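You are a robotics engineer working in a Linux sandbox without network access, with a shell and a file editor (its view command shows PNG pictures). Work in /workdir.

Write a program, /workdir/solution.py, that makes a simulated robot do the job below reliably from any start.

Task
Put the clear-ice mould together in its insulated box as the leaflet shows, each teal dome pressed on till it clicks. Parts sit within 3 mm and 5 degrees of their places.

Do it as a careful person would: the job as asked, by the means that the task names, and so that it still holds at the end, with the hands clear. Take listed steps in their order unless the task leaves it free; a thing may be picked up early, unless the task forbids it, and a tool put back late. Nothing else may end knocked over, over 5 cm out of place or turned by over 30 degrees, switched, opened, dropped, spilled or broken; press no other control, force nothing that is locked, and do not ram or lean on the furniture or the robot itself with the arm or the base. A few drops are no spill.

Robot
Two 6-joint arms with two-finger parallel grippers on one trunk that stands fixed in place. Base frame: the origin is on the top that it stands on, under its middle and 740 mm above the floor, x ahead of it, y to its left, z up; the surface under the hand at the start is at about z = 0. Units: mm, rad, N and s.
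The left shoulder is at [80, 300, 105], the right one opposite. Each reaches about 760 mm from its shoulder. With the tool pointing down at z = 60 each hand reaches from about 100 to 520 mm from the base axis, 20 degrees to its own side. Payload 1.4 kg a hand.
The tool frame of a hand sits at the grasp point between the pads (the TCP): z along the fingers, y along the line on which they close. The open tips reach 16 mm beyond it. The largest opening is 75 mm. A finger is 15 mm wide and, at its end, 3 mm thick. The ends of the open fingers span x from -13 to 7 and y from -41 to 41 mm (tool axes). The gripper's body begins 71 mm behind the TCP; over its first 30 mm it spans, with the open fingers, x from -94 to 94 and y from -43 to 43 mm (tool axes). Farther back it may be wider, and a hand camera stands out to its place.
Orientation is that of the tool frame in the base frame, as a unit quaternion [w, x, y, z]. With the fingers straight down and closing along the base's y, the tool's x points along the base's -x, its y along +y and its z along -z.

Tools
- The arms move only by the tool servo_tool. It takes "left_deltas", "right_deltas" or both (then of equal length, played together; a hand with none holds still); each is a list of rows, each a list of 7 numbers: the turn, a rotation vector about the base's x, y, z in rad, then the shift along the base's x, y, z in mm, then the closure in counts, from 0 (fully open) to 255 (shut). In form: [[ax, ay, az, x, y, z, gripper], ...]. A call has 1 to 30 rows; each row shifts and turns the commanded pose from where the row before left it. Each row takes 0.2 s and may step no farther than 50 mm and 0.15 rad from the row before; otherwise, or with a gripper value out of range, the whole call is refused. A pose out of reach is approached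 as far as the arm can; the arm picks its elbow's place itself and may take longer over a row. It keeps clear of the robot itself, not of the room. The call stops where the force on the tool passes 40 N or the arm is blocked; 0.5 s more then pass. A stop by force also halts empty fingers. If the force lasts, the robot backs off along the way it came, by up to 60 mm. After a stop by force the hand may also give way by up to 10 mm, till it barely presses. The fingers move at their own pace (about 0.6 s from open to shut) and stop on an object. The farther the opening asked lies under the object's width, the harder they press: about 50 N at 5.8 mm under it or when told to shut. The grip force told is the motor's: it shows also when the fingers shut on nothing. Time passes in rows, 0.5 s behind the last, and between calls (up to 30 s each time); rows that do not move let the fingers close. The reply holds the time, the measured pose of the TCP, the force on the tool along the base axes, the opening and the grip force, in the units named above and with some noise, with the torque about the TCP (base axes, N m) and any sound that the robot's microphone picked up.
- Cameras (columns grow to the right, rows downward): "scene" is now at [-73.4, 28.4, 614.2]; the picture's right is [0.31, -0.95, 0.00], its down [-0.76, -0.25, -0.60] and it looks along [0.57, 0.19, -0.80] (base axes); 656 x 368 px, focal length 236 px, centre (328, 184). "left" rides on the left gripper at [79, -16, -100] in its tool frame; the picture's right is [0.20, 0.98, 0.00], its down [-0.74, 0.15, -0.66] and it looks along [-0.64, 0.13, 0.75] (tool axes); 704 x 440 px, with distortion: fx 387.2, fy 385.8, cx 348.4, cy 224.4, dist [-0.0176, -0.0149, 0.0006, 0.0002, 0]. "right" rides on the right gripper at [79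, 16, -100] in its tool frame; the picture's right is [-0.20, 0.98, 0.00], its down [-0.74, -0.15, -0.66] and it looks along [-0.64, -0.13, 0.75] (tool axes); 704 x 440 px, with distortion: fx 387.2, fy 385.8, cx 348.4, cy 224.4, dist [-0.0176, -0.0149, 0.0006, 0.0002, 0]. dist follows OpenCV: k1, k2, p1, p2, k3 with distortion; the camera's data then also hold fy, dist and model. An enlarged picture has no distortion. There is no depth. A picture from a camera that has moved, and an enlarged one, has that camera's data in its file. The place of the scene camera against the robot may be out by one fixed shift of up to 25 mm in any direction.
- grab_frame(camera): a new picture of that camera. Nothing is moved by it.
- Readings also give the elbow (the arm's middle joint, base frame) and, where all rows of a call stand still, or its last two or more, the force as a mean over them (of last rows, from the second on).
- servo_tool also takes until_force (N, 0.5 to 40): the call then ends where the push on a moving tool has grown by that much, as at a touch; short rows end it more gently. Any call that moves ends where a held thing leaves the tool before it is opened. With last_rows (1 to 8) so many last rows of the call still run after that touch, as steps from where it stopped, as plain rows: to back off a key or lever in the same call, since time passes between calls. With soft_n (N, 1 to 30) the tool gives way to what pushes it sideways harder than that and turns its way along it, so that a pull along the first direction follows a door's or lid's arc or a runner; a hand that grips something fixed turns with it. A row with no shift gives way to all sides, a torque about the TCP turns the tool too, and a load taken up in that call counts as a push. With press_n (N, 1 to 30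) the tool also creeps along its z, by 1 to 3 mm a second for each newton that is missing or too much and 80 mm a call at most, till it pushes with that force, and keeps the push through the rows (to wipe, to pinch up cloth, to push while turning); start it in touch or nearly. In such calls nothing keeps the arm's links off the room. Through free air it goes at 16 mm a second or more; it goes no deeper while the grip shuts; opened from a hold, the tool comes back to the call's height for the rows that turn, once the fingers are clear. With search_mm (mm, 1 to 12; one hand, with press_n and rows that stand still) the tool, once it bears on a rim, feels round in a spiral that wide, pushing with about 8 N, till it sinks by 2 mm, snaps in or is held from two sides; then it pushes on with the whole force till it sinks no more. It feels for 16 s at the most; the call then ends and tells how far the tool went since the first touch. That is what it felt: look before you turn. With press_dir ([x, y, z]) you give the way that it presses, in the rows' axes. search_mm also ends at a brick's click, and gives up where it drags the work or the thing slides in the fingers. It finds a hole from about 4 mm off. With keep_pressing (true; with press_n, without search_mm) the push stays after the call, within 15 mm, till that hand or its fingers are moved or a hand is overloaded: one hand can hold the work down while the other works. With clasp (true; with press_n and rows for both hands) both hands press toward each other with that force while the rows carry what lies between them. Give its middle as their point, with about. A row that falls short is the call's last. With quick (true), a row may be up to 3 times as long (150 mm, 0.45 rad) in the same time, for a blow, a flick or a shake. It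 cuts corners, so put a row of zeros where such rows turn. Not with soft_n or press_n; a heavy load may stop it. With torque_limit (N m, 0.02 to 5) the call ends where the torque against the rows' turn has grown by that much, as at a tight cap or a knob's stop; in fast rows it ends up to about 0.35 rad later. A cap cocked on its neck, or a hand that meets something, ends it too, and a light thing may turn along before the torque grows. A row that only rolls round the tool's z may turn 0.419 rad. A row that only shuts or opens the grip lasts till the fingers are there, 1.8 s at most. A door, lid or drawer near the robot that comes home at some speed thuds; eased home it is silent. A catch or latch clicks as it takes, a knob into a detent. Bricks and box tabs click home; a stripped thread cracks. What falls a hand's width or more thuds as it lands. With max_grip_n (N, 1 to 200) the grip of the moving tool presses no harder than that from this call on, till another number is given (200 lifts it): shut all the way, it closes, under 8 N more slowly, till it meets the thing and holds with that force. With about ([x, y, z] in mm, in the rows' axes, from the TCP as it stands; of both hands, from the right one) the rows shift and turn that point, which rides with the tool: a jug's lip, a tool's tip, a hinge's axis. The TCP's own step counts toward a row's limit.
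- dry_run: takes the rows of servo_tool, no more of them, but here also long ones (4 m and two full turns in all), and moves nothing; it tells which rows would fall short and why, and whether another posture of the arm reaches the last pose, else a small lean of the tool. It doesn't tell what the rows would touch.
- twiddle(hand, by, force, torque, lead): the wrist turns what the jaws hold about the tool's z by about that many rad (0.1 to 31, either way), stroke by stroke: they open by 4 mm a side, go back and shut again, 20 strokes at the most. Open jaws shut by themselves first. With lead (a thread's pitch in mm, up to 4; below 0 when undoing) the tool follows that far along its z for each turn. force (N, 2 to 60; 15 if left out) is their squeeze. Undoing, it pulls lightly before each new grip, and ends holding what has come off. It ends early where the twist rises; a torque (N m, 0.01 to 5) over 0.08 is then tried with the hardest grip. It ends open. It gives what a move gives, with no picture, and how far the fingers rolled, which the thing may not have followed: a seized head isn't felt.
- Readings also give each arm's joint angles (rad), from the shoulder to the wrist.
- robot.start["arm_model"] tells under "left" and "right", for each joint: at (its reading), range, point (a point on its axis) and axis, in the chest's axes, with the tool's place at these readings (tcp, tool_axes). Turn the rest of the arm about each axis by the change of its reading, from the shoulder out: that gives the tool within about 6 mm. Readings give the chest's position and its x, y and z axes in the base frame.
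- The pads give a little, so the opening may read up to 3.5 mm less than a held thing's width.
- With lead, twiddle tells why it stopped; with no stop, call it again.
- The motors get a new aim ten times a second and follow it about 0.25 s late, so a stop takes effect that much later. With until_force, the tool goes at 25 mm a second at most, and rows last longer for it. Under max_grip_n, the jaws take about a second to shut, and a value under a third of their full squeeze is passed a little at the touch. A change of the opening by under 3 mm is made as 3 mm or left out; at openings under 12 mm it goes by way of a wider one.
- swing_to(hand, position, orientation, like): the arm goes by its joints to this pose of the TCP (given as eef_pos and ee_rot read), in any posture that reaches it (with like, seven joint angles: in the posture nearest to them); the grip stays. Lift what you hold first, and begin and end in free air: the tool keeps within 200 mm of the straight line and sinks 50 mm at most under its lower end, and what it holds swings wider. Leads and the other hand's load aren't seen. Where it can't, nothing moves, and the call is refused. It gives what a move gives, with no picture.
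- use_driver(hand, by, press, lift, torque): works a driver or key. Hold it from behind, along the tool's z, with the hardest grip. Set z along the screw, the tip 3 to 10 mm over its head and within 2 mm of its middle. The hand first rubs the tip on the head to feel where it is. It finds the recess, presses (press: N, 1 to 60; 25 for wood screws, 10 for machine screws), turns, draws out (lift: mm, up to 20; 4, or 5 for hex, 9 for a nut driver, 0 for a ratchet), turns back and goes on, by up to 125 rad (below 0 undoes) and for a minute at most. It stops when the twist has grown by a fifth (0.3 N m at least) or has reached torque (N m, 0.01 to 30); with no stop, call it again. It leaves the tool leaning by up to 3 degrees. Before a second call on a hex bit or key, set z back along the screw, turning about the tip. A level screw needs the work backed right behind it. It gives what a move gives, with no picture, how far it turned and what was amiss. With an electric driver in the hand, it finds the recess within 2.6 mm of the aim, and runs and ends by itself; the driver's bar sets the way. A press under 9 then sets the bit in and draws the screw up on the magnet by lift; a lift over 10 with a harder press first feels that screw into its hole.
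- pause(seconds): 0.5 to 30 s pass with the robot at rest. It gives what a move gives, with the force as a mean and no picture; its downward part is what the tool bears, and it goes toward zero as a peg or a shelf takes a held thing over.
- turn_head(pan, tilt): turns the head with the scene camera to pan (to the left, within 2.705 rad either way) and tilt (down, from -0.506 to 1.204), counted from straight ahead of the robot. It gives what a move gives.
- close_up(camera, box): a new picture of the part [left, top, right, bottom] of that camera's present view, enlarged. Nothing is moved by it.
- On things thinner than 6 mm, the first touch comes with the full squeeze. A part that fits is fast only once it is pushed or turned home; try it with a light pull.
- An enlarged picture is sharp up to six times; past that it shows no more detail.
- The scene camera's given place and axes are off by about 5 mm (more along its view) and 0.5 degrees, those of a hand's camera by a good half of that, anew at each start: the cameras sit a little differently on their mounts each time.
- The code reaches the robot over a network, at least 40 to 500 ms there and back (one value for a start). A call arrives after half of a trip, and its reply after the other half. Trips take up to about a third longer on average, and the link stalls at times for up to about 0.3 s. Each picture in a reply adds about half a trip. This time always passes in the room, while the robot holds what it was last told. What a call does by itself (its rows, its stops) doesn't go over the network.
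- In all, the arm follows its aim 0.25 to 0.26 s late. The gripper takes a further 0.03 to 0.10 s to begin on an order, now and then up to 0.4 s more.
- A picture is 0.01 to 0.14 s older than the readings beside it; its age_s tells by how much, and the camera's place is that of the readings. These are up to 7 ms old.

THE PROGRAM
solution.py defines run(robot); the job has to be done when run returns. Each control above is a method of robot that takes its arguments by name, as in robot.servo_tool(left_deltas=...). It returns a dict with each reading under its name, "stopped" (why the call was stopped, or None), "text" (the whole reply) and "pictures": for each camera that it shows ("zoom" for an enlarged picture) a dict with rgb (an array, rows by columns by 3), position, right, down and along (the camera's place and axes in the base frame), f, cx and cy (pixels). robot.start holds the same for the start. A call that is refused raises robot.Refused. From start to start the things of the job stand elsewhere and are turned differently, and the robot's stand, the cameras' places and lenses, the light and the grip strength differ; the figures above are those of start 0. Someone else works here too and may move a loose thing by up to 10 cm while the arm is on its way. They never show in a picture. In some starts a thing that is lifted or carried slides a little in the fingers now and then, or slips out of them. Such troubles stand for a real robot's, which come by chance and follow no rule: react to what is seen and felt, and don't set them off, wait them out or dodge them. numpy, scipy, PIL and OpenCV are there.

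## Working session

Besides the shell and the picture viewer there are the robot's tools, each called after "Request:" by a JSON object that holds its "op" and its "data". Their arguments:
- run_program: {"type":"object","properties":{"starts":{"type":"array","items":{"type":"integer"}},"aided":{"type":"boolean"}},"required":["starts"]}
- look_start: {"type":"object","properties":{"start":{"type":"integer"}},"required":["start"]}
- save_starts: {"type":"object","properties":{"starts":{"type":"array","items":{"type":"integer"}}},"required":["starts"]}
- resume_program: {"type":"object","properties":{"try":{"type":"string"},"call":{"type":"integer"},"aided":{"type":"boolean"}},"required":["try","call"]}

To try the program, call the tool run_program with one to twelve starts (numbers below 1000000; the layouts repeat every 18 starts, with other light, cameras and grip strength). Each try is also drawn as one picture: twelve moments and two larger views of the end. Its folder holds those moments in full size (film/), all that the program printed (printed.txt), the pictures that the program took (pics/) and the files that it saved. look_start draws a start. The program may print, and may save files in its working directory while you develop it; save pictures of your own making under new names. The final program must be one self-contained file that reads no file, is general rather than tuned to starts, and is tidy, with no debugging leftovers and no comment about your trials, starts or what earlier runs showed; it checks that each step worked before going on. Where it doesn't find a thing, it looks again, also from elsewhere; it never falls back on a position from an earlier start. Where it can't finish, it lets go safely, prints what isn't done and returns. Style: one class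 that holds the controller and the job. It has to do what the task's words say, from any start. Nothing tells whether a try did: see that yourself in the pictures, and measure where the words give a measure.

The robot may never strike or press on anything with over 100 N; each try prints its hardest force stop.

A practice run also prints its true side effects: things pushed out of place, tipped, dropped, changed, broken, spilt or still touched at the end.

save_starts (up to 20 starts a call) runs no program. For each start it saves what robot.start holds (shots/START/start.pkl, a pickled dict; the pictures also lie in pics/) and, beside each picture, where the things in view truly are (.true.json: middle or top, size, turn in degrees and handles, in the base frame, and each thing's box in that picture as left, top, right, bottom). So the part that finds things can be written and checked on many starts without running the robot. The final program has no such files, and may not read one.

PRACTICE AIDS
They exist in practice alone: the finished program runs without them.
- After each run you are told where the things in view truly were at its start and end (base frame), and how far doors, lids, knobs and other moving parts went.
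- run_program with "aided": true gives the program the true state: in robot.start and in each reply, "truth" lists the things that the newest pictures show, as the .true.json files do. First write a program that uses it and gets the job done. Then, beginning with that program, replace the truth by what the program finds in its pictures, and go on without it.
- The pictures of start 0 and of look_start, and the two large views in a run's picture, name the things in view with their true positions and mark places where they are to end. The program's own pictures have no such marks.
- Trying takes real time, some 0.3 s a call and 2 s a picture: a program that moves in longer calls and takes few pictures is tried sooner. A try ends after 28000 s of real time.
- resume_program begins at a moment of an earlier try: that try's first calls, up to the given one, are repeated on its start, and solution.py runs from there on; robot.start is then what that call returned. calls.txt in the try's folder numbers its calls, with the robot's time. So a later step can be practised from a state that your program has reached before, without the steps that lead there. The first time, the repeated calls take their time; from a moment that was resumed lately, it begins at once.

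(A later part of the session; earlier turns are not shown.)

Request:
{"op": "run_program", "data": {"starts": [72,73,74,75,77,79,80,81,83,84,85,89]}}

```text
start 72: the program ran to its end; ended at 921 s after 573 calls; force stops 0; side effects: none; picture: runs/024_start72/film.png
truly, at the start (base frame, mm): long baffle middle [446.0, 334.0, 34.0], turned 172.0 degrees; short baffle middle [371.0, 272.0, 34.0], turned 172.0 degrees; long baffle middle [441.0, 298.0, 34.0], turned 172.0 degrees; short baffle middle [502.0, 254.0, 34.0], turned 172.0 degrees; mould deck middle [304.0, 56.0, 13.0], turned -89.0 degrees; lower ball mould middle [337.0, -136.0, 16.0], turned 0.0 degrees; overflow vent middle [145.0, -160.0, 13.0], turned 54.0 degrees; lower ball mould middle [173.0, 48.0, 16.0], turned -159.0 degrees; overflow vent middle [185.0, -234.0, 13.0], turned 180.0 degrees; lower ball mould middle [445.0, -143.0, 16.0], turned 111.0 degrees; overflow vent middle [472.0, -284.0, 13.0], turned -4.0 degrees; upper ball mould middle [538.0, -138.0, 18.0], turned 170.0 degrees; upper ball mould middle [400.0, -240.0, 18.0], turned 100.0 degrees; upper ball mould middle [611.0, -265.0, 18.0], turned -143.0 degrees; baffle holder middle [441.0, 298.0, 10.0], turned -98.0 degrees; button plate middle [440.0, -365.0, 17.0], turned 0.0 degrees
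truly, at the end (base frame, mm): long baffle middle [429.0, 49.0, 44.0], turned 90.0 degrees; mould deck middle [460.0, 49.0, 85.0], turned -90.0 degrees; lower ball mould middle [460.0, 50.0, 75.0], turned 18.0 degrees; overflow vent middle [460.0, 49.0, 125.0], turned 157.0 degrees; lower ball mould middle [459.0, 128.0, 75.0], turned -176.0 degrees; overflow vent middle [459.0, 128.0, 125.0], turned -108.0 degrees; lower ball mould middle [459.0, -29.0, 75.0], turned 55.0 degrees; overflow vent middle [459.0, -29.0, 125.0], turned 74.0 degrees; upper ball mould middle [460.0, 50.0, 105.0], turned 128.0 degrees; upper ball mould middle [459.0, 128.0, 105.0], turned 83.0 degrees; upper ball mould middle [459.0, -29.0, 105.0], turned 164.0 degrees; valve spring middle [266.0, -449.0, 16.0], turned 90.0 degrees; valve spring middle [266.0, -493.0, 16.0], turned 90.0 degrees; valve spring middle [266.0, -405.0, 16.0], turned 90.0 degrees; valve spring middle [266.0, -537.0, 16.0], turned 90.0 degrees; bowl seal middle [260.0, 535.0, 4.0], turned 90.0 degrees
calls 573 robot s 919.3 real s 2015 MB 272

start 73: the program ran to its end; ended at 790 s after 491 calls; force stops 0; side effects: none; picture: runs/024_start73/film.png
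truly, at the start (base frame, mm): long baffle middle [442.0, 296.0, 34.0], turned -174.0 degrees; short baffle middle [385.0, 217.0, 34.0], turned -174.0 degrees; long baffle middle [446.0, 260.0, 34.0], turned -174.0 degrees; short baffle middle [516.0, 232.0, 34.0], turned -174.0 degrees; mould deck middle [310.0, -9.0, 13.0], turned -93.0 degrees; lower ball mould middle [324.0, -197.0, 16.0], turned 94.0 degrees; overflow vent middle [189.0, 28.0, 13.0], turned -165.0 degrees; lower ball mould middle [440.0, -202.0, 16.0], turned -93.0 degrees; overflow vent middle [197.0, -242.0, 13.0], turned 144.0 degrees; lower ball mould middle [307.0, -379.0, 16.0], turned 127.0 degrees; overflow vent middle [636.0, -286.0, 13.0], turned 142.0 degrees; upper ball mould middle [331.0, -287.0, 18.0], turned 95.0 degrees; upper ball mould middle [502.0, -312.0, 18.0], turned 77.0 degrees; upper ball mould middle [539.0, -187.0, 18.0], turned -93.0 degrees; baffle holder middle [446.0, 260.0, 10.0], turned -84.0 degrees; button plate middle [440.0, -415.0, 17.0], turned 0.0 degrees
truly, at the end (base frame, mm): long baffle middle [429.0, -1.0, 44.0], turned 90.0 degrees; short baffle middle [460.0, -40.0, 44.0], turned 180.0 degrees; mould deck middle [460.0, 0.0, 85.0], turned -90.0 degrees; lower ball mould middle [459.0, 78.0, 75.0], turned 100.0 degrees; overflow vent middle [460.0, 0.0, 125.0], turned 169.0 degrees; lower ball mould middle [460.0, 0.0, 75.0], turned -97.0 degrees; overflow vent middle [459.0, 78.0, 125.0], turned -136.0 degrees; lower ball mould middle [461.0, -79.0, 75.0], turned -105.0 degrees; overflow vent middle [460.0, -79.0, 125.0], turned 147.0 degrees; upper ball mould middle [461.0, -79.0, 105.0], turned -163.0 degrees; upper ball mould middle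 [460.0, 0.0, 105.0], turned 144.0 degrees; upper ball mould middle [459.0, 78.0, 105.0], turned -123.0 degrees; valve spring middle [266.0, -499.0, 16.0], turned 90.0 degrees; valve spring middle [266.0, -543.0, 16.0], turned 90.0 degrees; key holder middle [170.0, 605.0, 8.0], turned -90.0 degrees; tap key middle [170.0, 632.0, 22.0], turned -90.0 degrees
calls 491 robot s 788.7 real s 1760 MB 266

start 74: the program ran to its end; ended at 977 s after 496 calls; force stops 0; side effects: none; picture: runs/024_start74/film.png
truly, at the start (base frame, mm): long baffle middle [414.0, 367.0, 34.0], turned -174.0 degrees; short baffle middle [356.0, 288.0, 34.0], turned -174.0 degrees; long baffle middle [418.0, 331.0, 34.0], turned -174.0 degrees; short baffle middle [487.0, 302.0, 34.0], turned -174.0 degrees; mould deck middle [318.0, 126.0, 13.0], turned -90.0 degrees; lower ball mould middle [108.0, -130.0, 16.0], turned 3.0 degrees; overflow vent middle [218.0, 193.0, 13.0], turned 131.0 degrees; lower ball mould middle [429.0, -110.0, 16.0], turned 69.0 degrees; overflow vent middle [404.0, -185.0, 13.0], turned -97.0 degrees; lower ball mould middle [544.0, -129.0, 16.0], turned -176.0 degrees; overflow vent middle [201.0, -291.0, 13.0], turned -173.0 degrees; upper ball mould middle [326.0, -168.0, 18.0], turned -105.0 degrees; upper ball mould middle [317.0, -67.0, 18.0], turned 70.0 degrees; upper ball mould middle [621.0, -233.0, 18.0], turned -109.0 degrees; baffle holder middle [418.0, 331.0, 10.0], turned -84.0 degrees; button plate middle [440.0, -315.0, 17.0], turned 0.0 degrees
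truly, at the end (base frame, mm): long baffle middle [429.0, 99.0, 44.0], turned 90.0 degrees; mould deck middle [459.0, 101.0, 85.0], turned -90.0 degrees; lower ball mould middle [458.0, 178.0, 75.0], turned 118.0 degrees; overflow vent middle [458.0, 178.0, 125.0], turned 79.0 degrees; lower ball mould middle [459.0, 22.0, 75.0], turned 51.0 degrees; overflow vent middle [458.0, 101.0, 125.0], turned -66.0 degrees; lower ball mould middle [458.0, 100.0, 75.0], turned -156.0 degrees; overflow vent middle [459.0, 22.0, 125.0], turned -59.0 degrees; upper ball mould middle [458.0, 178.0, 105.0], turned -75.0 degrees; upper ball mould middle [458.0, 100.0, 105.0], turned 41.0 degrees; upper ball mould middle [459.0, 22.0, 105.0], turned -116.0 degrees; valve spring middle [266.0, -487.0, 16.0], turned 90.0 degrees; valve spring middle [266.0, -531.0, 16.0], turned 90.0 degrees; valve holder middle [290.0, -465.0, 6.0], turned -90.0 degrees; valve spring middle [266.0, -575.0, 16.0], turned 90.0 degrees; valve spool middle [314.0, -487.0, 22.0], turned 90.0 degrees
calls 496 robot s 972.8 real s 2025 MB 272

start 75: the program ran to its end; ended at 1092 s after 556 calls; force stops 0; side effects: none; picture: runs/024_start75/film.png
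truly, at the start (base frame, mm): long baffle middle [397.0, 434.0, 34.0], turned -170.0 degrees; short baffle middle [345.0, 352.0, 34.0], turned -170.0 degrees; long baffle middle [404.0, 399.0, 34.0], turned -170.0 degrees; short baffle middle [475.0, 375.0, 34.0], turned -170.0 degrees; mould deck middle [307.0, 134.0, 13.0], turned -96.0 degrees; lower ball mould middle [319.0, -168.0, 16.0], turned -12.0 degrees; overflow vent middle [136.0, -90.0, 13.0], turned 10.0 degrees; lower ball mould middle [311.0, -74.0, 16.0], turned -1.0 degrees; overflow vent middle [205.0, 174.0, 13.0], turned 28.0 degrees; lower ball mould middle [526.0, -38.0, 16.0], turned 90.0 degrees; overflow vent middle [598.0, -163.0, 13.0], turned -30.0 degrees; upper ball mould middle [166.0, -11.0, 18.0], turned -77.0 degrees; upper ball mould middle [424.0, -181.0, 18.0], turned 95.0 degrees; upper ball mould middle [415.0, -61.0, 18.0], turned -160.0 degrees; button plate middle [440.0, -265.0, 17.0], turned 0.0 degrees; plate rest middle [440.0, -265.0, 7.0], turned 0.0 degrees
truly, at the end (base frame, mm): long baffle middle [429.0, 149.0, 44.0], turned 90.0 degrees; short baffle middle [460.0, 189.0, 44.0], turned -180.0 degrees; mould deck middle [461.0, 151.0, 85.0], turned -90.0 degrees; lower ball mould middle [460.0, 229.0, 75.0], turned 30.0 degrees; overflow vent middle [459.0, 151.0, 125.0], turned 101.0 degrees; lower ball mould middle [460.0, 151.0, 75.0], turned -8.0 degrees; overflow vent middle [460.0, 229.0, 125.0], turned 177.0 degrees; lower ball mould middle [460.0, 72.0, 75.0], turned 85.0 degrees; overflow vent middle [461.0, 72.0, 125.0], turned -1.0 degrees; upper ball mould middle [460.0, 151.0, 105.0], turned -48.0 degrees; upper ball mould middle [460.0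, 229.0, 105.0], turned -140.0 degrees; upper ball mould middle [460.0, 72.0, 105.0], turned -134.0 degrees; valve spring middle [266.0, -481.0, 16.0], turned 90.0 degrees; valve spring middle [266.0, -525.0, 16.0], turned 90.0 degrees; valve spring middle [266.0, -437.0, 16.0], turned 90.0 degrees; valve spring middle [266.0, -393.0, 16.0], turned 90.0 degrees
calls 556 robot s 1089.0 real s 2197 MB 260

start 77: the program ran to its end; ended at 925 s after 526 calls; force stops 0; side effects: none; picture: runs/024_start77/film.png
truly, at the start (base frame, mm): long baffle middle [398.0, 292.0, 34.0], turned 177.0 degrees; short baffle middle [328.0, 224.0, 34.0], turned 177.0 degrees; long baffle middle [396.0, 256.0, 34.0], turned 177.0 degrees; short baffle middle [460.0, 216.0, 34.0], turned 177.0 degrees; mould deck middle [199.0, -6.0, 13.0], turned 95.0 degrees; lower ball mould middle [50.0, -137.0, 16.0], turned 120.0 degrees; overflow vent middle [187.0, -203.0, 13.0], turned -20.0 degrees; lower ball mould middle [387.0, -202.0, 16.0], turned -44.0 degrees; overflow vent middle [297.0, -106.0, 13.0], turned -101.0 degrees; lower ball mould middle [516.0, -218.0, 16.0], turned 57.0 degrees; overflow vent middle [307.0, -193.0, 13.0], turned -5.0 degrees; upper ball mould middle [325.0, -318.0, 18.0], turned 64.0 degrees; upper ball mould middle [429.0, -316.0, 18.0], turned 97.0 degrees; upper ball mould middle [575.0, -329.0, 18.0], turned -50.0 degrees; baffle holder middle [396.0, 256.0, 10.0], turned -93.0 degrees; button plate middle [440.0, -415.0, 17.0], turned 0.0 degrees
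truly, at the end (base frame, mm): long baffle middle [429.0, -1.0, 44.0], turned 90.0 degrees; mould deck middle [459.0, 1.0, 85.0], turned 90.0 degrees; lower ball mould middle [459.0, -76.0, 75.0], turned -13.0 degrees; overflow vent middle [458.0, 79.0, 125.0], turned 12.0 degrees; lower ball mould middle [459.0, 1.0, 75.0], turned -74.0 degrees; overflow vent middle [459.0, 1.0, 125.0], turned -59.0 degrees; lower ball mould middle [459.0, 79.0, 75.0], turned 76.0 degrees; overflow vent middle [459.0, -76.0, 125.0], turned 52.0 degrees; upper ball mould middle [459.0, -76.0, 105.0], turned 167.0 degrees; upper ball mould middle [459.0, 79.0, 105.0], turned -173.0 degrees; upper ball mould middle [459.0, 1.0, 105.0], turned -31.0 degrees; valve spring middle [266.0, -499.0, 16.0], turned 90.0 degrees; bowl seal middle [260.0, 485.0, 4.0], turned 90.0 degrees; valve spring middle [266.0, -543.0, 16.0], turned 90.0 degrees; valve spring middle [266.0, -587.0, 16.0], turned 90.0 degrees; valve spool middle [314.0, -499.0, 22.0], turned 90.0 degrees
calls 526 robot s 922.9 real s 1971 MB 251

start 79: the program ran to its end; ended at 1312 s after 614 calls; force stops 0; side effects: none; picture: runs/024_start79/film.png
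truly, at the start (base frame, mm): long baffle middle [260.0, 432.0, 34.0], turned -179.0 degrees; short baffle middle [196.0, 359.0, 34.0], turned -179.0 degrees; long baffle middle [261.0, 396.0, 34.0], turned -179.0 degrees; short baffle middle [328.0, 362.0, 34.0], turned -179.0 degrees; mould deck middle [201.0, 122.0, 13.0], turned 107.0 degrees; lower ball mould middle [277.0, -52.0, 16.0], turned 85.0 degrees; overflow vent middle [129.0, -183.0, 13.0], turned -44.0 degrees; lower ball mould middle [356.0, -51.0, 16.0], turned 93.0 degrees; overflow vent middle [237.0, -231.0, 13.0], turned 21.0 degrees; lower ball mould middle [455.0, -54.0, 16.0], turned 93.0 degrees; overflow vent middle [96.0, -45.0, 13.0], turned -179.0 degrees; upper ball mould middle [278.0, -142.0, 18.0], turned 84.0 degrees; upper ball mould middle [400.0, -133.0, 18.0], turned 90.0 degrees; upper ball mould middle [528.0, -186.0, 18.0], turned 59.0 degrees; button plate middle [390.0, -265.0, 17.0], turned 0.0 degrees; plate rest middle [390.0, -265.0, 7.0], turned 0.0 degrees
truly, at the end (base frame, mm): long baffle middle [441.0, 150.0, 44.0], turned 90.0 degrees; short baffle middle [410.0, 189.0, 44.0], turned 180.0 degrees; long baffle middle [379.0, 150.0, 44.0], turned 90.0 degrees; short baffle middle [410.0, 111.0, 44.0], turned -180.0 degrees; mould deck middle [410.0, 151.0, 85.0], turned -90.0 degrees; lower ball mould middle [410.0, 151.0, 75.0], turned 92.0 degrees; overflow vent middle [409.0, 229.0, 125.0], turned -75.0 degrees; lower ball mould middle [409.0, 229.0, 75.0], turned 135.0 degrees; overflow vent middle [412.0, 73.0, 125.0], turned 104.0 degrees; lower ball mould middle [411.0, 73.0, 75.0], turned 126.0 degrees; overflow vent middle [409.0, 151.0,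 125.0], turned -89.0 degrees; upper ball mould middle [409.0, 229.0, 105.0], turned 138.0 degrees; upper ball mould middle [410.0, 151.0, 105.0], turned 132.0 degrees; upper ball mould middle [411.0, 73.0, 105.0], turned 56.0 degrees; valve spring middle [216.0, -481.0, 16.0], turned 90.0 degrees; valve spring middle [216.0, -437.0, 16.0], turned 90.0 degrees
calls 614 robot s 1308.5 real s 2562 MB 289

start 80: the program ran to its end; ended at 977 s after 500 calls; force stops 0; side effects: none; picture: runs/024_start80/film.png
truly, at the start (base frame, mm): long baffle middle [364.0, 366.0, 34.0], turned 179.0 degrees; short baffle middle [297.0, 295.0, 34.0], turned 179.0 degrees; long baffle middle [364.0, 330.0, 34.0], turned 179.0 degrees; short baffle middle [429.0, 292.0, 34.0], turned 179.0 degrees; mould deck middle [261.0, 68.0, 13.0], turned -180.0 degrees; lower ball mould middle [136.0, -41.0, 16.0], turned 93.0 degrees; overflow vent middle [96.0, -141.0, 13.0], turned 147.0 degrees; lower ball mould middle [416.0, -124.0, 16.0], turned 83.0 degrees; overflow vent middle [321.0, 176.0, 13.0], turned 109.0 degrees; lower ball mould middle [524.0, -126.0, 16.0], turned 84.0 degrees; overflow vent middle [298.0, -275.0, 13.0], turned 32.0 degrees; upper ball mould middle [316.0, -156.0, 18.0], turned -60.0 degrees; upper ball mould middle [443.0, -205.0, 18.0], turned 86.0 degrees; upper ball mould middle [623.0, -153.0, 18.0], turned -142.0 degrees; baffle holder middle [364.0, 330.0, 10.0], turned -91.0 degrees; button plate middle [440.0, -315.0, 17.0], turned 0.0 degrees
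truly, at the end (base frame, mm): long baffle middle [429.0, 99.0, 44.0], turned 90.0 degrees; mould deck middle [460.0, 100.0, 85.0], turned 90.0 degrees; lower ball mould middle [459.0, 178.0, 75.0], turned 158.0 degrees; overflow vent middle [459.0, 178.0, 125.0], turned -112.0 degrees; lower ball mould middle [459.0, 101.0, 75.0], turned 98.0 degrees; overflow vent middle [459.0, 102.0, 125.0], turned 67.0 degrees; lower ball mould middle [459.0, 22.0, 75.0], turned 112.0 degrees; overflow vent middle [459.0, 22.0, 125.0], turned 92.0 degrees; upper ball mould middle [459.0, 101.0, 105.0], turned -68.0 degrees; upper ball mould middle [459.0, 178.0, 105.0], turned -162.0 degrees; upper ball mould middle [459.0, 22.0, 105.0], turned -162.0 degrees; valve spring middle [266.0, -443.0, 16.0], turned 90.0 degrees; valve spring middle [266.0, -399.0, 16.0], turned 90.0 degrees; valve spring middle [266.0, -487.0, 16.0], turned 90.0 degrees; valve spring middle [266.0, -355.0, 16.0], turned 90.0 degrees; valve spring middle [266.0, -531.0, 16.0], turned 90.0 degrees
calls 500 robot s 975.3 real s 2090 MB 245

start 81: the program ran to its end; ended at 1390 s after 609 calls; force stops 0; side effects: none; picture: runs/024_start81/film.png
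truly, at the start (base frame, mm): long baffle middle [362.0, 442.0, 34.0], turned -160.0 degrees; short baffle middle [325.0, 351.0, 34.0], turned -160.0 degrees; long baffle middle [374.0, 408.0, 34.0], turned -160.0 degrees; short baffle middle [449.0, 397.0, 34.0], turned -160.0 degrees; mould deck middle [250.0, 150.0, 13.0], turned -90.0 degrees; lower ball mould middle [288.0, -33.0, 16.0], turned 84.0 degrees; overflow vent middle [40.0, -86.0, 13.0], turned 108.0 degrees; lower ball mould middle [417.0, -46.0, 16.0], turned -173.0 degrees; overflow vent middle [142.0, -224.0, 13.0], turned 57.0 degrees; lower ball mould middle [355.0, -140.0, 16.0], turned 159.0 degrees; overflow vent middle [238.0, -148.0, 13.0], turned 5.0 degrees; upper ball mould middle [145.0, 195.0, 18.0], turned 93.0 degrees; upper ball mould middle [250.0, -238.0, 18.0], turned -4.0 degrees; upper ball mould middle [549.0, -153.0, 18.0], turned 114.0 degrees; button plate middle [390.0, -265.0, 17.0], turned 0.0 degrees; plate rest middle [390.0, -265.0, 7.0], turned 0.0 degrees
truly, at the end (base frame, mm): long baffle middle [379.0, 149.0, 44.0], turned 90.0 degrees; mould deck middle [410.0, 150.0, 85.0], turned -90.0 degrees; lower ball mould middle [410.0, 151.0, 75.0], turned 150.0 degrees; overflow vent middle [411.0, 150.0, 125.0], turned -13.0 degrees; lower ball mould middle [409.0, 72.0, 75.0], turned 170.0 degrees; overflow vent middle [409.0, 72.0, 125.0], turned -140.0 degrees; lower ball mould middle [410.0, 228.0, 75.0], turned -136.0 degrees; overflow vent middle [410.0, 228.0, 125.0], turned 95.0 degrees; upper ball mould middle [410.0, 228.0, 105.0], turned -178.0 degrees; upper ball mould middle [410.0, 151.0, 105.0], turned 0.0 degrees; upper ball mould middle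 [409.0, 72.0, 105.0], turned 140.0 degrees; valve spring middle [216.0, -481.0, 16.0], turned 90.0 degrees; valve spring middle [216.0, -437.0, 16.0], turned 90.0 degrees; valve spring middle [216.0, -525.0, 16.0], turned 90.0 degrees; valve spool middle [264.0, -481.0, 22.0], turned 90.0 degrees; valve spring middle [216.0, -393.0, 16.0], turned 90.0 degrees
calls 609 robot s 1385.7 real s 2581 MB 275

start 83: the program ran to its end; ended at 1304 s after 600 calls; force stops 0; side effects: none; picture: runs/024_start83/film.png
truly, at the start (base frame, mm): long baffle middle [384.0, 338.0, 34.0], turned -171.0 degrees; short baffle middle [330.0, 256.0, 34.0], turned -171.0 degrees; long baffle middle [389.0, 302.0, 34.0], turned -171.0 degrees; short baffle middle [460.0, 277.0, 34.0], turned -171.0 degrees; mould deck middle [304.0, 95.0, 13.0], turned -84.0 degrees; lower ball mould middle [169.0, 15.0, 16.0], turned -139.0 degrees; overflow vent middle [148.0, -194.0, 13.0], turned 34.0 degrees; lower ball mould middle [330.0, -96.0, 16.0], turned -74.0 degrees; overflow vent middle [169.0, -141.0, 13.0], turned 1.0 degrees; lower ball mould middle [463.0, -154.0, 16.0], turned -176.0 degrees; overflow vent middle [177.0, -257.0, 13.0], turned -90.0 degrees; upper ball mould middle [327.0, -255.0, 18.0], turned -8.0 degrees; upper ball mould middle [470.0, -273.0, 18.0], turned 60.0 degrees; upper ball mould middle [635.0, -298.0, 18.0], turned -73.0 degrees; baffle holder middle [389.0, 302.0, 10.0], turned -81.0 degrees; button plate middle [440.0, -365.0, 17.0], turned 0.0 degrees
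truly, at the end (base frame, mm): mould deck middle [460.0, 51.0, 85.0], turned -90.0 degrees; lower ball mould middle [460.0, 129.0, 75.0], turned -61.0 degrees; overflow vent middle [317.0, 9.0, 9.0], turned 45.0 degrees; lower ball mould middle [460.0, 51.0, 75.0], turned -79.0 degrees; overflow vent middle [460.0, -28.0, 125.0], turned 32.0 degrees; lower ball mould middle [460.0, -28.0, 75.0], turned 178.0 degrees; overflow vent middle [162.0, 14.0, 9.0], turned 89.0 degrees; upper ball mould middle [460.0, 129.0, 105.0], turned -2.0 degrees; upper ball mould middle [460.0, -28.0, 105.0], turned 137.0 degrees; upper ball mould middle [460.0, 51.0, 105.0], turned -92.0 degrees; valve spring middle [266.0, -493.0, 16.0], turned 90.0 degrees; valve spring middle [266.0, -449.0, 16.0], turned 90.0 degrees; valve spring middle [266.0, -537.0, 16.0], turned 90.0 degrees; bowl seal middle [260.0, 535.0, 4.0], turned 90.0 degrees; valve spring middle [266.0, -405.0, 16.0], turned 90.0 degrees; valve spring middle [266.0, -581.0, 16.0], turned 90.0 degrees
Stopped: no hand can bring a vent to its place.
Not in place: 2 x vent
calls 600 robot s 1285.0 real s 2682 MB 274

start 84: the program ran to its end; ended at 808 s after 486 calls; force stops 0; side effects: none; picture: runs/024_start84/film.png
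truly, at the start (base frame, mm): long baffle middle [366.0, 675.0, 34.0], turned -170.0 degrees; short baffle middle [314.0, 593.0, 34.0], turned -170.0 degrees; long baffle middle [372.0, 640.0, 34.0], turned -170.0 degrees; mould deck middle [303.0, 387.0, 13.0], turned 94.0 degrees; lower ball mould middle [354.0, 152.0, 16.0], turned -60.0 degrees; overflow vent middle [165.0, 40.0, 13.0], turned -164.0 degrees; lower ball mould middle [144.0, 458.0, 16.0], turned 133.0 degrees; overflow vent middle [349.0, 224.0, 13.0], turned 57.0 degrees; lower ball mould middle [505.0, 178.0, 16.0], turned 84.0 degrees; overflow vent middle [411.0, 60.0, 13.0], turned 30.0 degrees; upper ball mould middle [304.0, 18.0, 18.0], turned -67.0 degrees; upper ball mould middle [137.0, 212.0, 18.0], turned -153.0 degrees; upper ball mould middle [472.0, 96.0, 18.0], turned -174.0 degrees; soda gun middle [440.0, -255.0, 55.0], turned -90.0 degrees; valve spool middle [314.0, -275.0, 22.0], turned 90.0 degrees; insulated box middle [460.0, 400.0, 39.0], turned -90.0 degrees
truly, at the end (base frame, mm): long baffle middle [429.0, 400.0, 44.0], turned -90.0 degrees; short baffle middle [460.0, 440.0, 44.0], turned -180.0 degrees; long baffle middle [491.0, 401.0, 44.0], turned -90.0 degrees; short baffle middle [460.0, 362.0, 44.0], turned -180.0 degrees; mould deck middle [460.0, 400.0, 85.0], turned 90.0 degrees; lower ball mould middle [461.0, 400.0, 75.0], turned 31.0 degrees; overflow vent middle [460.0, 400.0, 125.0], turned -137.0 degrees; lower ball mould middle [460.0, 323.0, 75.0], turned -77.0 degrees; overflow vent middle [460.0, 322.0, 125.0], turned -1.0 degrees; lower ball mould middle [460.0, 477.0, 75.0], turned 103.0 degrees; overflow vent middle [459.0, 477.0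, 125.0], turned 131.0 degrees; upper ball mould middle [460.0, 477.0, 105.0], turned 23.0 degrees; upper ball mould middle [461.0, 400.0, 105.0], turned 117.0 degrees; upper ball mould middle [460.0, 323.0, 105.0], turned -84.0 degrees; valve spring middle [266.0, -275.0, 16.0], turned 90.0 degrees; valve spool middle [314.0, -275.0, 22.0], turned 90.0 degrees
calls 486 robot s 806.2 real s 1768 MB 273

start 85: the program ran to its end; ended at 990 s after 514 calls; force stops 0; side effects: none; picture: runs/024_start85/film.png
truly, at the start (base frame, mm): long baffle middle [385.0, 406.0, 34.0], turned -167.0 degrees; short baffle middle [337.0, 321.0, 34.0], turned -167.0 degrees; long baffle middle [393.0, 371.0, 34.0], turned -167.0 degrees; short baffle middle [465.0, 350.0, 34.0], turned -167.0 degrees; mould deck middle [310.0, 90.0, 13.0], turned -95.0 degrees; lower ball mould middle [165.0, -23.0, 16.0], turned 122.0 degrees; overflow vent middle [211.0, 216.0, 13.0], turned -71.0 degrees; lower ball mould middle [375.0, -191.0, 16.0], turned -47.0 degrees; overflow vent middle [373.0, -82.0, 13.0], turned 88.0 degrees; lower ball mould middle [309.0, -290.0, 16.0], turned -91.0 degrees; overflow vent middle [583.0, -167.0, 13.0], turned -122.0 degrees; upper ball mould middle [506.0, -103.0, 18.0], turned -51.0 degrees; upper ball mould middle [166.0, -183.0, 18.0], turned -35.0 degrees; upper ball mould middle [478.0, -209.0, 18.0], turned 75.0 degrees; button plate middle [440.0, -315.0, 17.0], turned 0.0 degrees; plate rest middle [440.0, -315.0, 7.0], turned 0.0 degrees
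truly, at the end (base frame, mm): long baffle middle [429.0, 99.0, 44.0], turned 90.0 degrees; mould deck middle [460.0, 101.0, 85.0], turned -90.0 degrees; lower ball mould middle [459.0, 179.0, 75.0], turned 177.0 degrees; overflow vent middle [460.0, 178.0, 125.0], turned -137.0 degrees; lower ball mould middle [460.0, 23.0, 75.0], turned 51.0 degrees; overflow vent middle [460.0, 23.0, 125.0], turned 46.0 degrees; lower ball mould middle [460.0, 101.0, 75.0], turned 23.0 degrees; overflow vent middle [459.0, 101.0, 125.0], turned -104.0 degrees; upper ball mould middle [460.0, 101.0, 105.0], turned -21.0 degrees; upper ball mould middle [459.0, 179.0, 105.0], turned 55.0 degrees; upper ball mould middle [460.0, 23.0, 105.0], turned -171.0 degrees; valve spring middle [266.0, -487.0, 16.0], turned 90.0 degrees; valve spring middle [266.0, -443.0, 16.0], turned 90.0 degrees; valve spring middle [266.0, -531.0, 16.0], turned 90.0 degrees; valve spring middle [266.0, -575.0, 16.0], turned 90.0 degrees; valve holder middle [290.0, -465.0, 6.0], turned -90.0 degrees
calls 514 robot s 987.2 real s 2022 MB 279

start 89: the program ran to its end; ended at 866 s after 485 calls; force stops 0; side effects: none; picture: runs/024_start89/film.png
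truly, at the start (base frame, mm): long baffle middle [382.0, 426.0, 34.0], turned -169.0 degrees; short baffle middle [331.0, 342.0, 34.0], turned -169.0 degrees; long baffle middle [389.0, 390.0, 34.0], turned -169.0 degrees; short baffle middle [461.0, 368.0, 34.0], turned -169.0 degrees; mould deck middle [207.0, 135.0, 13.0], turned -74.0 degrees; lower ball mould middle [316.0, -55.0, 16.0], turned 46.0 degrees; overflow vent middle [335.0, 235.0, 13.0], turned 92.0 degrees; lower ball mould middle [413.0, -59.0, 16.0], turned 94.0 degrees; overflow vent middle [322.0, 76.0, 13.0], turned 153.0 degrees; lower ball mould middle [579.0, -71.0, 16.0], turned 105.0 degrees; overflow vent middle [120.0, -83.0, 13.0], turned -87.0 degrees; upper ball mould middle [321.0, -207.0, 18.0], turned -70.0 degrees; upper ball mould middle [444.0, -168.0, 18.0], turned 96.0 degrees; upper ball mould middle [551.0, -184.0, 18.0], turned -16.0 degrees; button plate middle [440.0, -265.0, 17.0], turned 0.0 degrees; plate rest middle [440.0, -265.0, 7.0], turned 0.0 degrees
truly, at the end (base frame, mm): long baffle middle [429.0, 150.0, 44.0], turned 90.0 degrees; short baffle middle [460.0, 189.0, 44.0], turned 180.0 degrees; short baffle middle [460.0, 111.0, 44.0], turned -180.0 degrees; mould deck middle [460.0, 149.0, 85.0], turned 90.0 degrees; lower ball mould middle [459.0, 148.0, 75.0], turned 53.0 degrees; overflow vent middle [459.0, 71.0, 125.0], turned 50.0 degrees; lower ball mould middle [460.0, 226.0, 75.0], turned 147.0 degrees; overflow vent middle [460.0, 226.0, 125.0], turned 160.0 degrees; lower ball mould middle [459.0, 71.0, 75.0], turned 112.0 degrees; overflow vent middle [459.0, 148.0, 125.0], turned 15.0 degrees; upper ball mould middle [459.0, 148.0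, 105.0], turned 68.0 degrees; upper ball mould middle [460.0, 226.0, 105.0], turned 68.0 degrees; upper ball mould middle [459.0, 71.0, 105.0], turned 37.0 degrees; valve spring middle [266.0, -481.0, 16.0], turned 90.0 degrees; valve spring middle [266.0, -525.0, 16.0], turned 90.0 degrees; valve spool middle [314.0, -481.0, 22.0], turned 90.0 degrees
calls 485 robot s 863.0 real s 1819 MB 269
```

```bash
cd /workdir; ls; wc -l src/*; dev/sum.sh 024 2>&1 | cut -c1-260 | head -150
```

```text
dev
pics
runs
shots
solution.py
src
src_v1
src_v2
src_v3
src_v4
src_v5
src_v6
start0
  194 src/a_kin.py
  197 src/b_shapes.py
  249 src/c_vision.py
   87 src/d_parts.py
  868 src/e_job.py
 1595 total
== 024_start72
31 long l30: (0.6 -0.1 -0.1|0.1)
84 long l18: (-0.3 -0.4 0.1|0.2)
123 short l30: (0.2 0.2 0|0.1)
154 short l30: (0.2 0.9 0|0.5)
200 deck l18: (1.0 0.6 -0.2|0.2)
233 cup r21: (-0.3 -0.1 -0.3|0.5)
257 cup l24: (-0.2 0.4 -0.2|0.4)
285 cup l12: nopick
298 cup l12: (-0.7 0.5 -0.2|0.7)
321 dome r27: !snap@23
372 dome r33: !snap@24
416 dome l45: !snap@16
472 vent r30: (0.1 0 0|0.1)
496 vent l33: (-0.2 -0.1 0|0.5)
536 vent l45: (-0.1 -0.1 0|0.3) end@573 919s
== 024_start73
31 long l36: (-1.1 -0.3 0.2|0.3)
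58 long l24: (-0.5 -0.2 0.1|0.1)
91 short l30: (-0.2 0.5 0|0.3)
125 short l39: (-0.2 1.0 0|0.2)
168 deck l27: (0.9 0.5 0.1|0.1)
203 cup r24: (-0.1 0.3 -0.2|0.3)
229 cup l30: (0.1 0.3 -0.2|0.3)
261 cup r18: (-0.4 0.1 -0.3|0.5)
288 dome r24: !snap@20
325 dome r18: !snap@17
360 dome r33: !snap@19
393 vent r30: (-0.1 -0.3 -0.1|0.8)
433 vent l30: (-0.1 0.3 -0.1|0.5)
460 vent r33: (0.1 -0.1 0|0.5) end@491 789s
== 024_start74
32 long l27: (0.6 -0.2 0.3|0.3)
83 long l12: (-0.5 -0.5 0.1|0.1)
115 short l27: (-0.3 0.5 0|0.1)
145 short l24: (-0.3 0.9 0|0.1)
179 deck l12: (1.1 0.6 0.2|0.2)
206 cup r24: (0 0.1 -0.3|0.3)
232 cup r33: (-0.1 0.2 -0.3|0.3)
261 cup l30: (-0.5 0 -0.2|0.3)
284 dome r27: !snap@15
319 dome l15: !snap@17
361 dome l21: !snap@17
398 vent r30: (-0.1 -0.1 0|0.4)
422 vent l33: (0 0.1 -0.1|0.7)
452 vent l21: (-0.1 0 0.1|0.4) end@496 973s
== 024_start75
29 long l27: (-0.7 -0.1 0|0.2)
65 long l12: (-0.7 0 0|0.1)
95 short l24: (0 0.6 0|0.5)
131 short l18: (-0.1 -0.1 0|0)
162 deck l12: (1.0 0.4 -0.2|0.1)
190 cup r33: (0.2 0.2 -0.2|0.3)
216 cup l15: (0.1 0.7 -0.2|0.6)
240 cup l24: (-0.2 0.2 -0.1|0.4)
268 dome l18: !snap@17
296 dome l12: !snap@13
327 dome l36: !snap@13
353 vent r39: (0.1 0 0|0.2)
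379 vent l24: (-0.1 0 0|0.6)
407 vent l21: !thudstopped in row 11 (left hand): the held thing left the tool;  SLIP 420 (363.1 179.5 184.7|1.6 8.3 158.4) False unseen
430 vent l33: detour fallen LOWER-F@454 LOWER-F@472
507 vent l28: fallen (0.1 0 0|0.6) end@556 1089s
== 024_start77
31 long l36: (0.5 -0.4 0.3|0.3)
68 long l24: (-1.0 0 0|0)
101 short l39: LOWER-F@138 (-0.2 0.4 0.1|0.3)
160 short l30: (-0.3 0.9 0|0.6)
206 deck l21: (0.9 0.5 0|0.1)
255 cup r24: (0.3 0.5 -0.2|0.2)
285 cup r18: (0.2 -0.9 -0.1|0.5)
310 cup r33: (0 -0.2 -0.2|0.2)
336 dome r24: !snap@16
380 dome r18: !snap@13
403 dome r33: !snap@15
438 vent l30: (-0.1 -0.1 0|0.2)
468 vent r27: (-0.1 -0.1 0|0.4)
494 vent l30: (-0.1 0 0|0.3) end@526 923s
== 024_start79
31 long l21: (0.1 -0.1 0.2|0.3)
62 long l9: (-0.6 -0.4 0|0.1)
90 short l21: (-0.1 -0.2 0|0.2)
120 short l3: detour
133 short l21: (-0.2 0.5 0|0)
179 deck l3: (0.9 -0.1 0.2|0.2)
212 cup r27: (-0.3 -0.3 -0.1|0.2)
246 cup l12: (0.5 0.3 -0.3|0.4)
272 cup l15: (0.3 0.1 -0.2|0.3)
296 dome r24: !snap@18
344 dome l27: !snap@13
367 dome l15: !snap@13
395 vent l33: (0 -0.3 0|0.2)
418 vent l24: (0 0 0|0.6)
449 vent l36: detour fallen
478 vent l5: detour fallen
510 vent r5: detour fallen
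537 vent l3: detour fallen
568 vent r26: fallen (0 0.2 -0.1|0.1) end@614 1308s
== 024_start80
31 long l30: (-0.6 -0.7 0.2|0.2)
78 long l15: (0.4 -0.4 0.1|0.1)
109 short l27: (-0.3 0.7 0|0)
142 short l18: (-0.2 0.7 0|0)
180 deck l12: (0.9 0.5 0|0.1)
207 cup r24: (-0.1 0.4 -0.1|0.3)
238 cup l27: (0.7 -0.2 -0.1|0.3)
264 cup l9: (0.3 -0.1 -0.2|0.5)
288 dome r27: nopick !stopped in row 22 (right hand): the arm was blocked; the comm
306 dome r30: !snap@19
347 dome l21: !snap@17
374 dome l42: !snap@17
406 vent r30: (0 0 0.1|0.6)
437 vent l24: (0.1 0.1 -0.1|0.8)
467 vent l33: (0 -0.1 0|1.0) end@500 975s
== 024_start81
31 long l15: (-0.3 -0.3 0.2|0.5)
63 long l6: (-0.1 -0.5 0|0.1)
102 short l21: (-0.3 0.1 0|0.2)
133 short l18: (0.1 0.1 0|0.1)
164 deck l3: (1.0 0.7 0.3|0.1)
194 cup r24: (0.1 0.3 -0.2|0.2)
226 cup l9: (0 -0.2 -0.2|0.5)
250 cup l24: (0 0.3 -0.3|0.1)
274 dome r24: nopick
281 dome r30: !snap@12
312 dome l30: !snap@17
348 dome l27: !snap@21
384 vent l21: (0 -0.2 0.1|0.4)
411 vent l45: !None left hand out of reach, approached as far as the arm can !None left hand out of reach, approached as far as the arm can !None left hand out of reach, approached as far as the arm can !None left hand out of reach, approached as far as the ar
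430 vent r30: detour
458 vent l27: (-0.1 0 0|0.1)
483 vent r36: detour fallen
508 vent r1: detour fallen
541 vent r4: detour fallen
573 vent r27: fallen (0 0 -0.1|1.5) end@609 1386s
== 024_start83
31 long l30: (-0.7 -0.1 0.2|0.3)
63 long l18: (0.2 0 0.1|0.1)
93 short l30: (-0.3 0.6 0|0.4)
125 short l27: (0 0.6 0|0.2)
159 deck l18: (0.8 0.5 0.1|0.1)
195 cup r24: (0.2 0.2 -0.2|0.4)
218 cup l18: (-0.5 -0.2 -0.2|0.5)
244 cup l12: (0.2 -0.5 -0.1|0.6)
270 dome r21: !snap@13
305 dome r33: !snap@17
337 dome l42: !snap@17
373 vent r30: !stopped in row 5 (right hand): the held thing left the tool;  SLIP 384 (177.7 -238.1 68.5|0.5 -0.6 -0.0) False unseen
398 vent l33: (-0.1 -0.1 0|0.4)
431 vent l45: nopick
```

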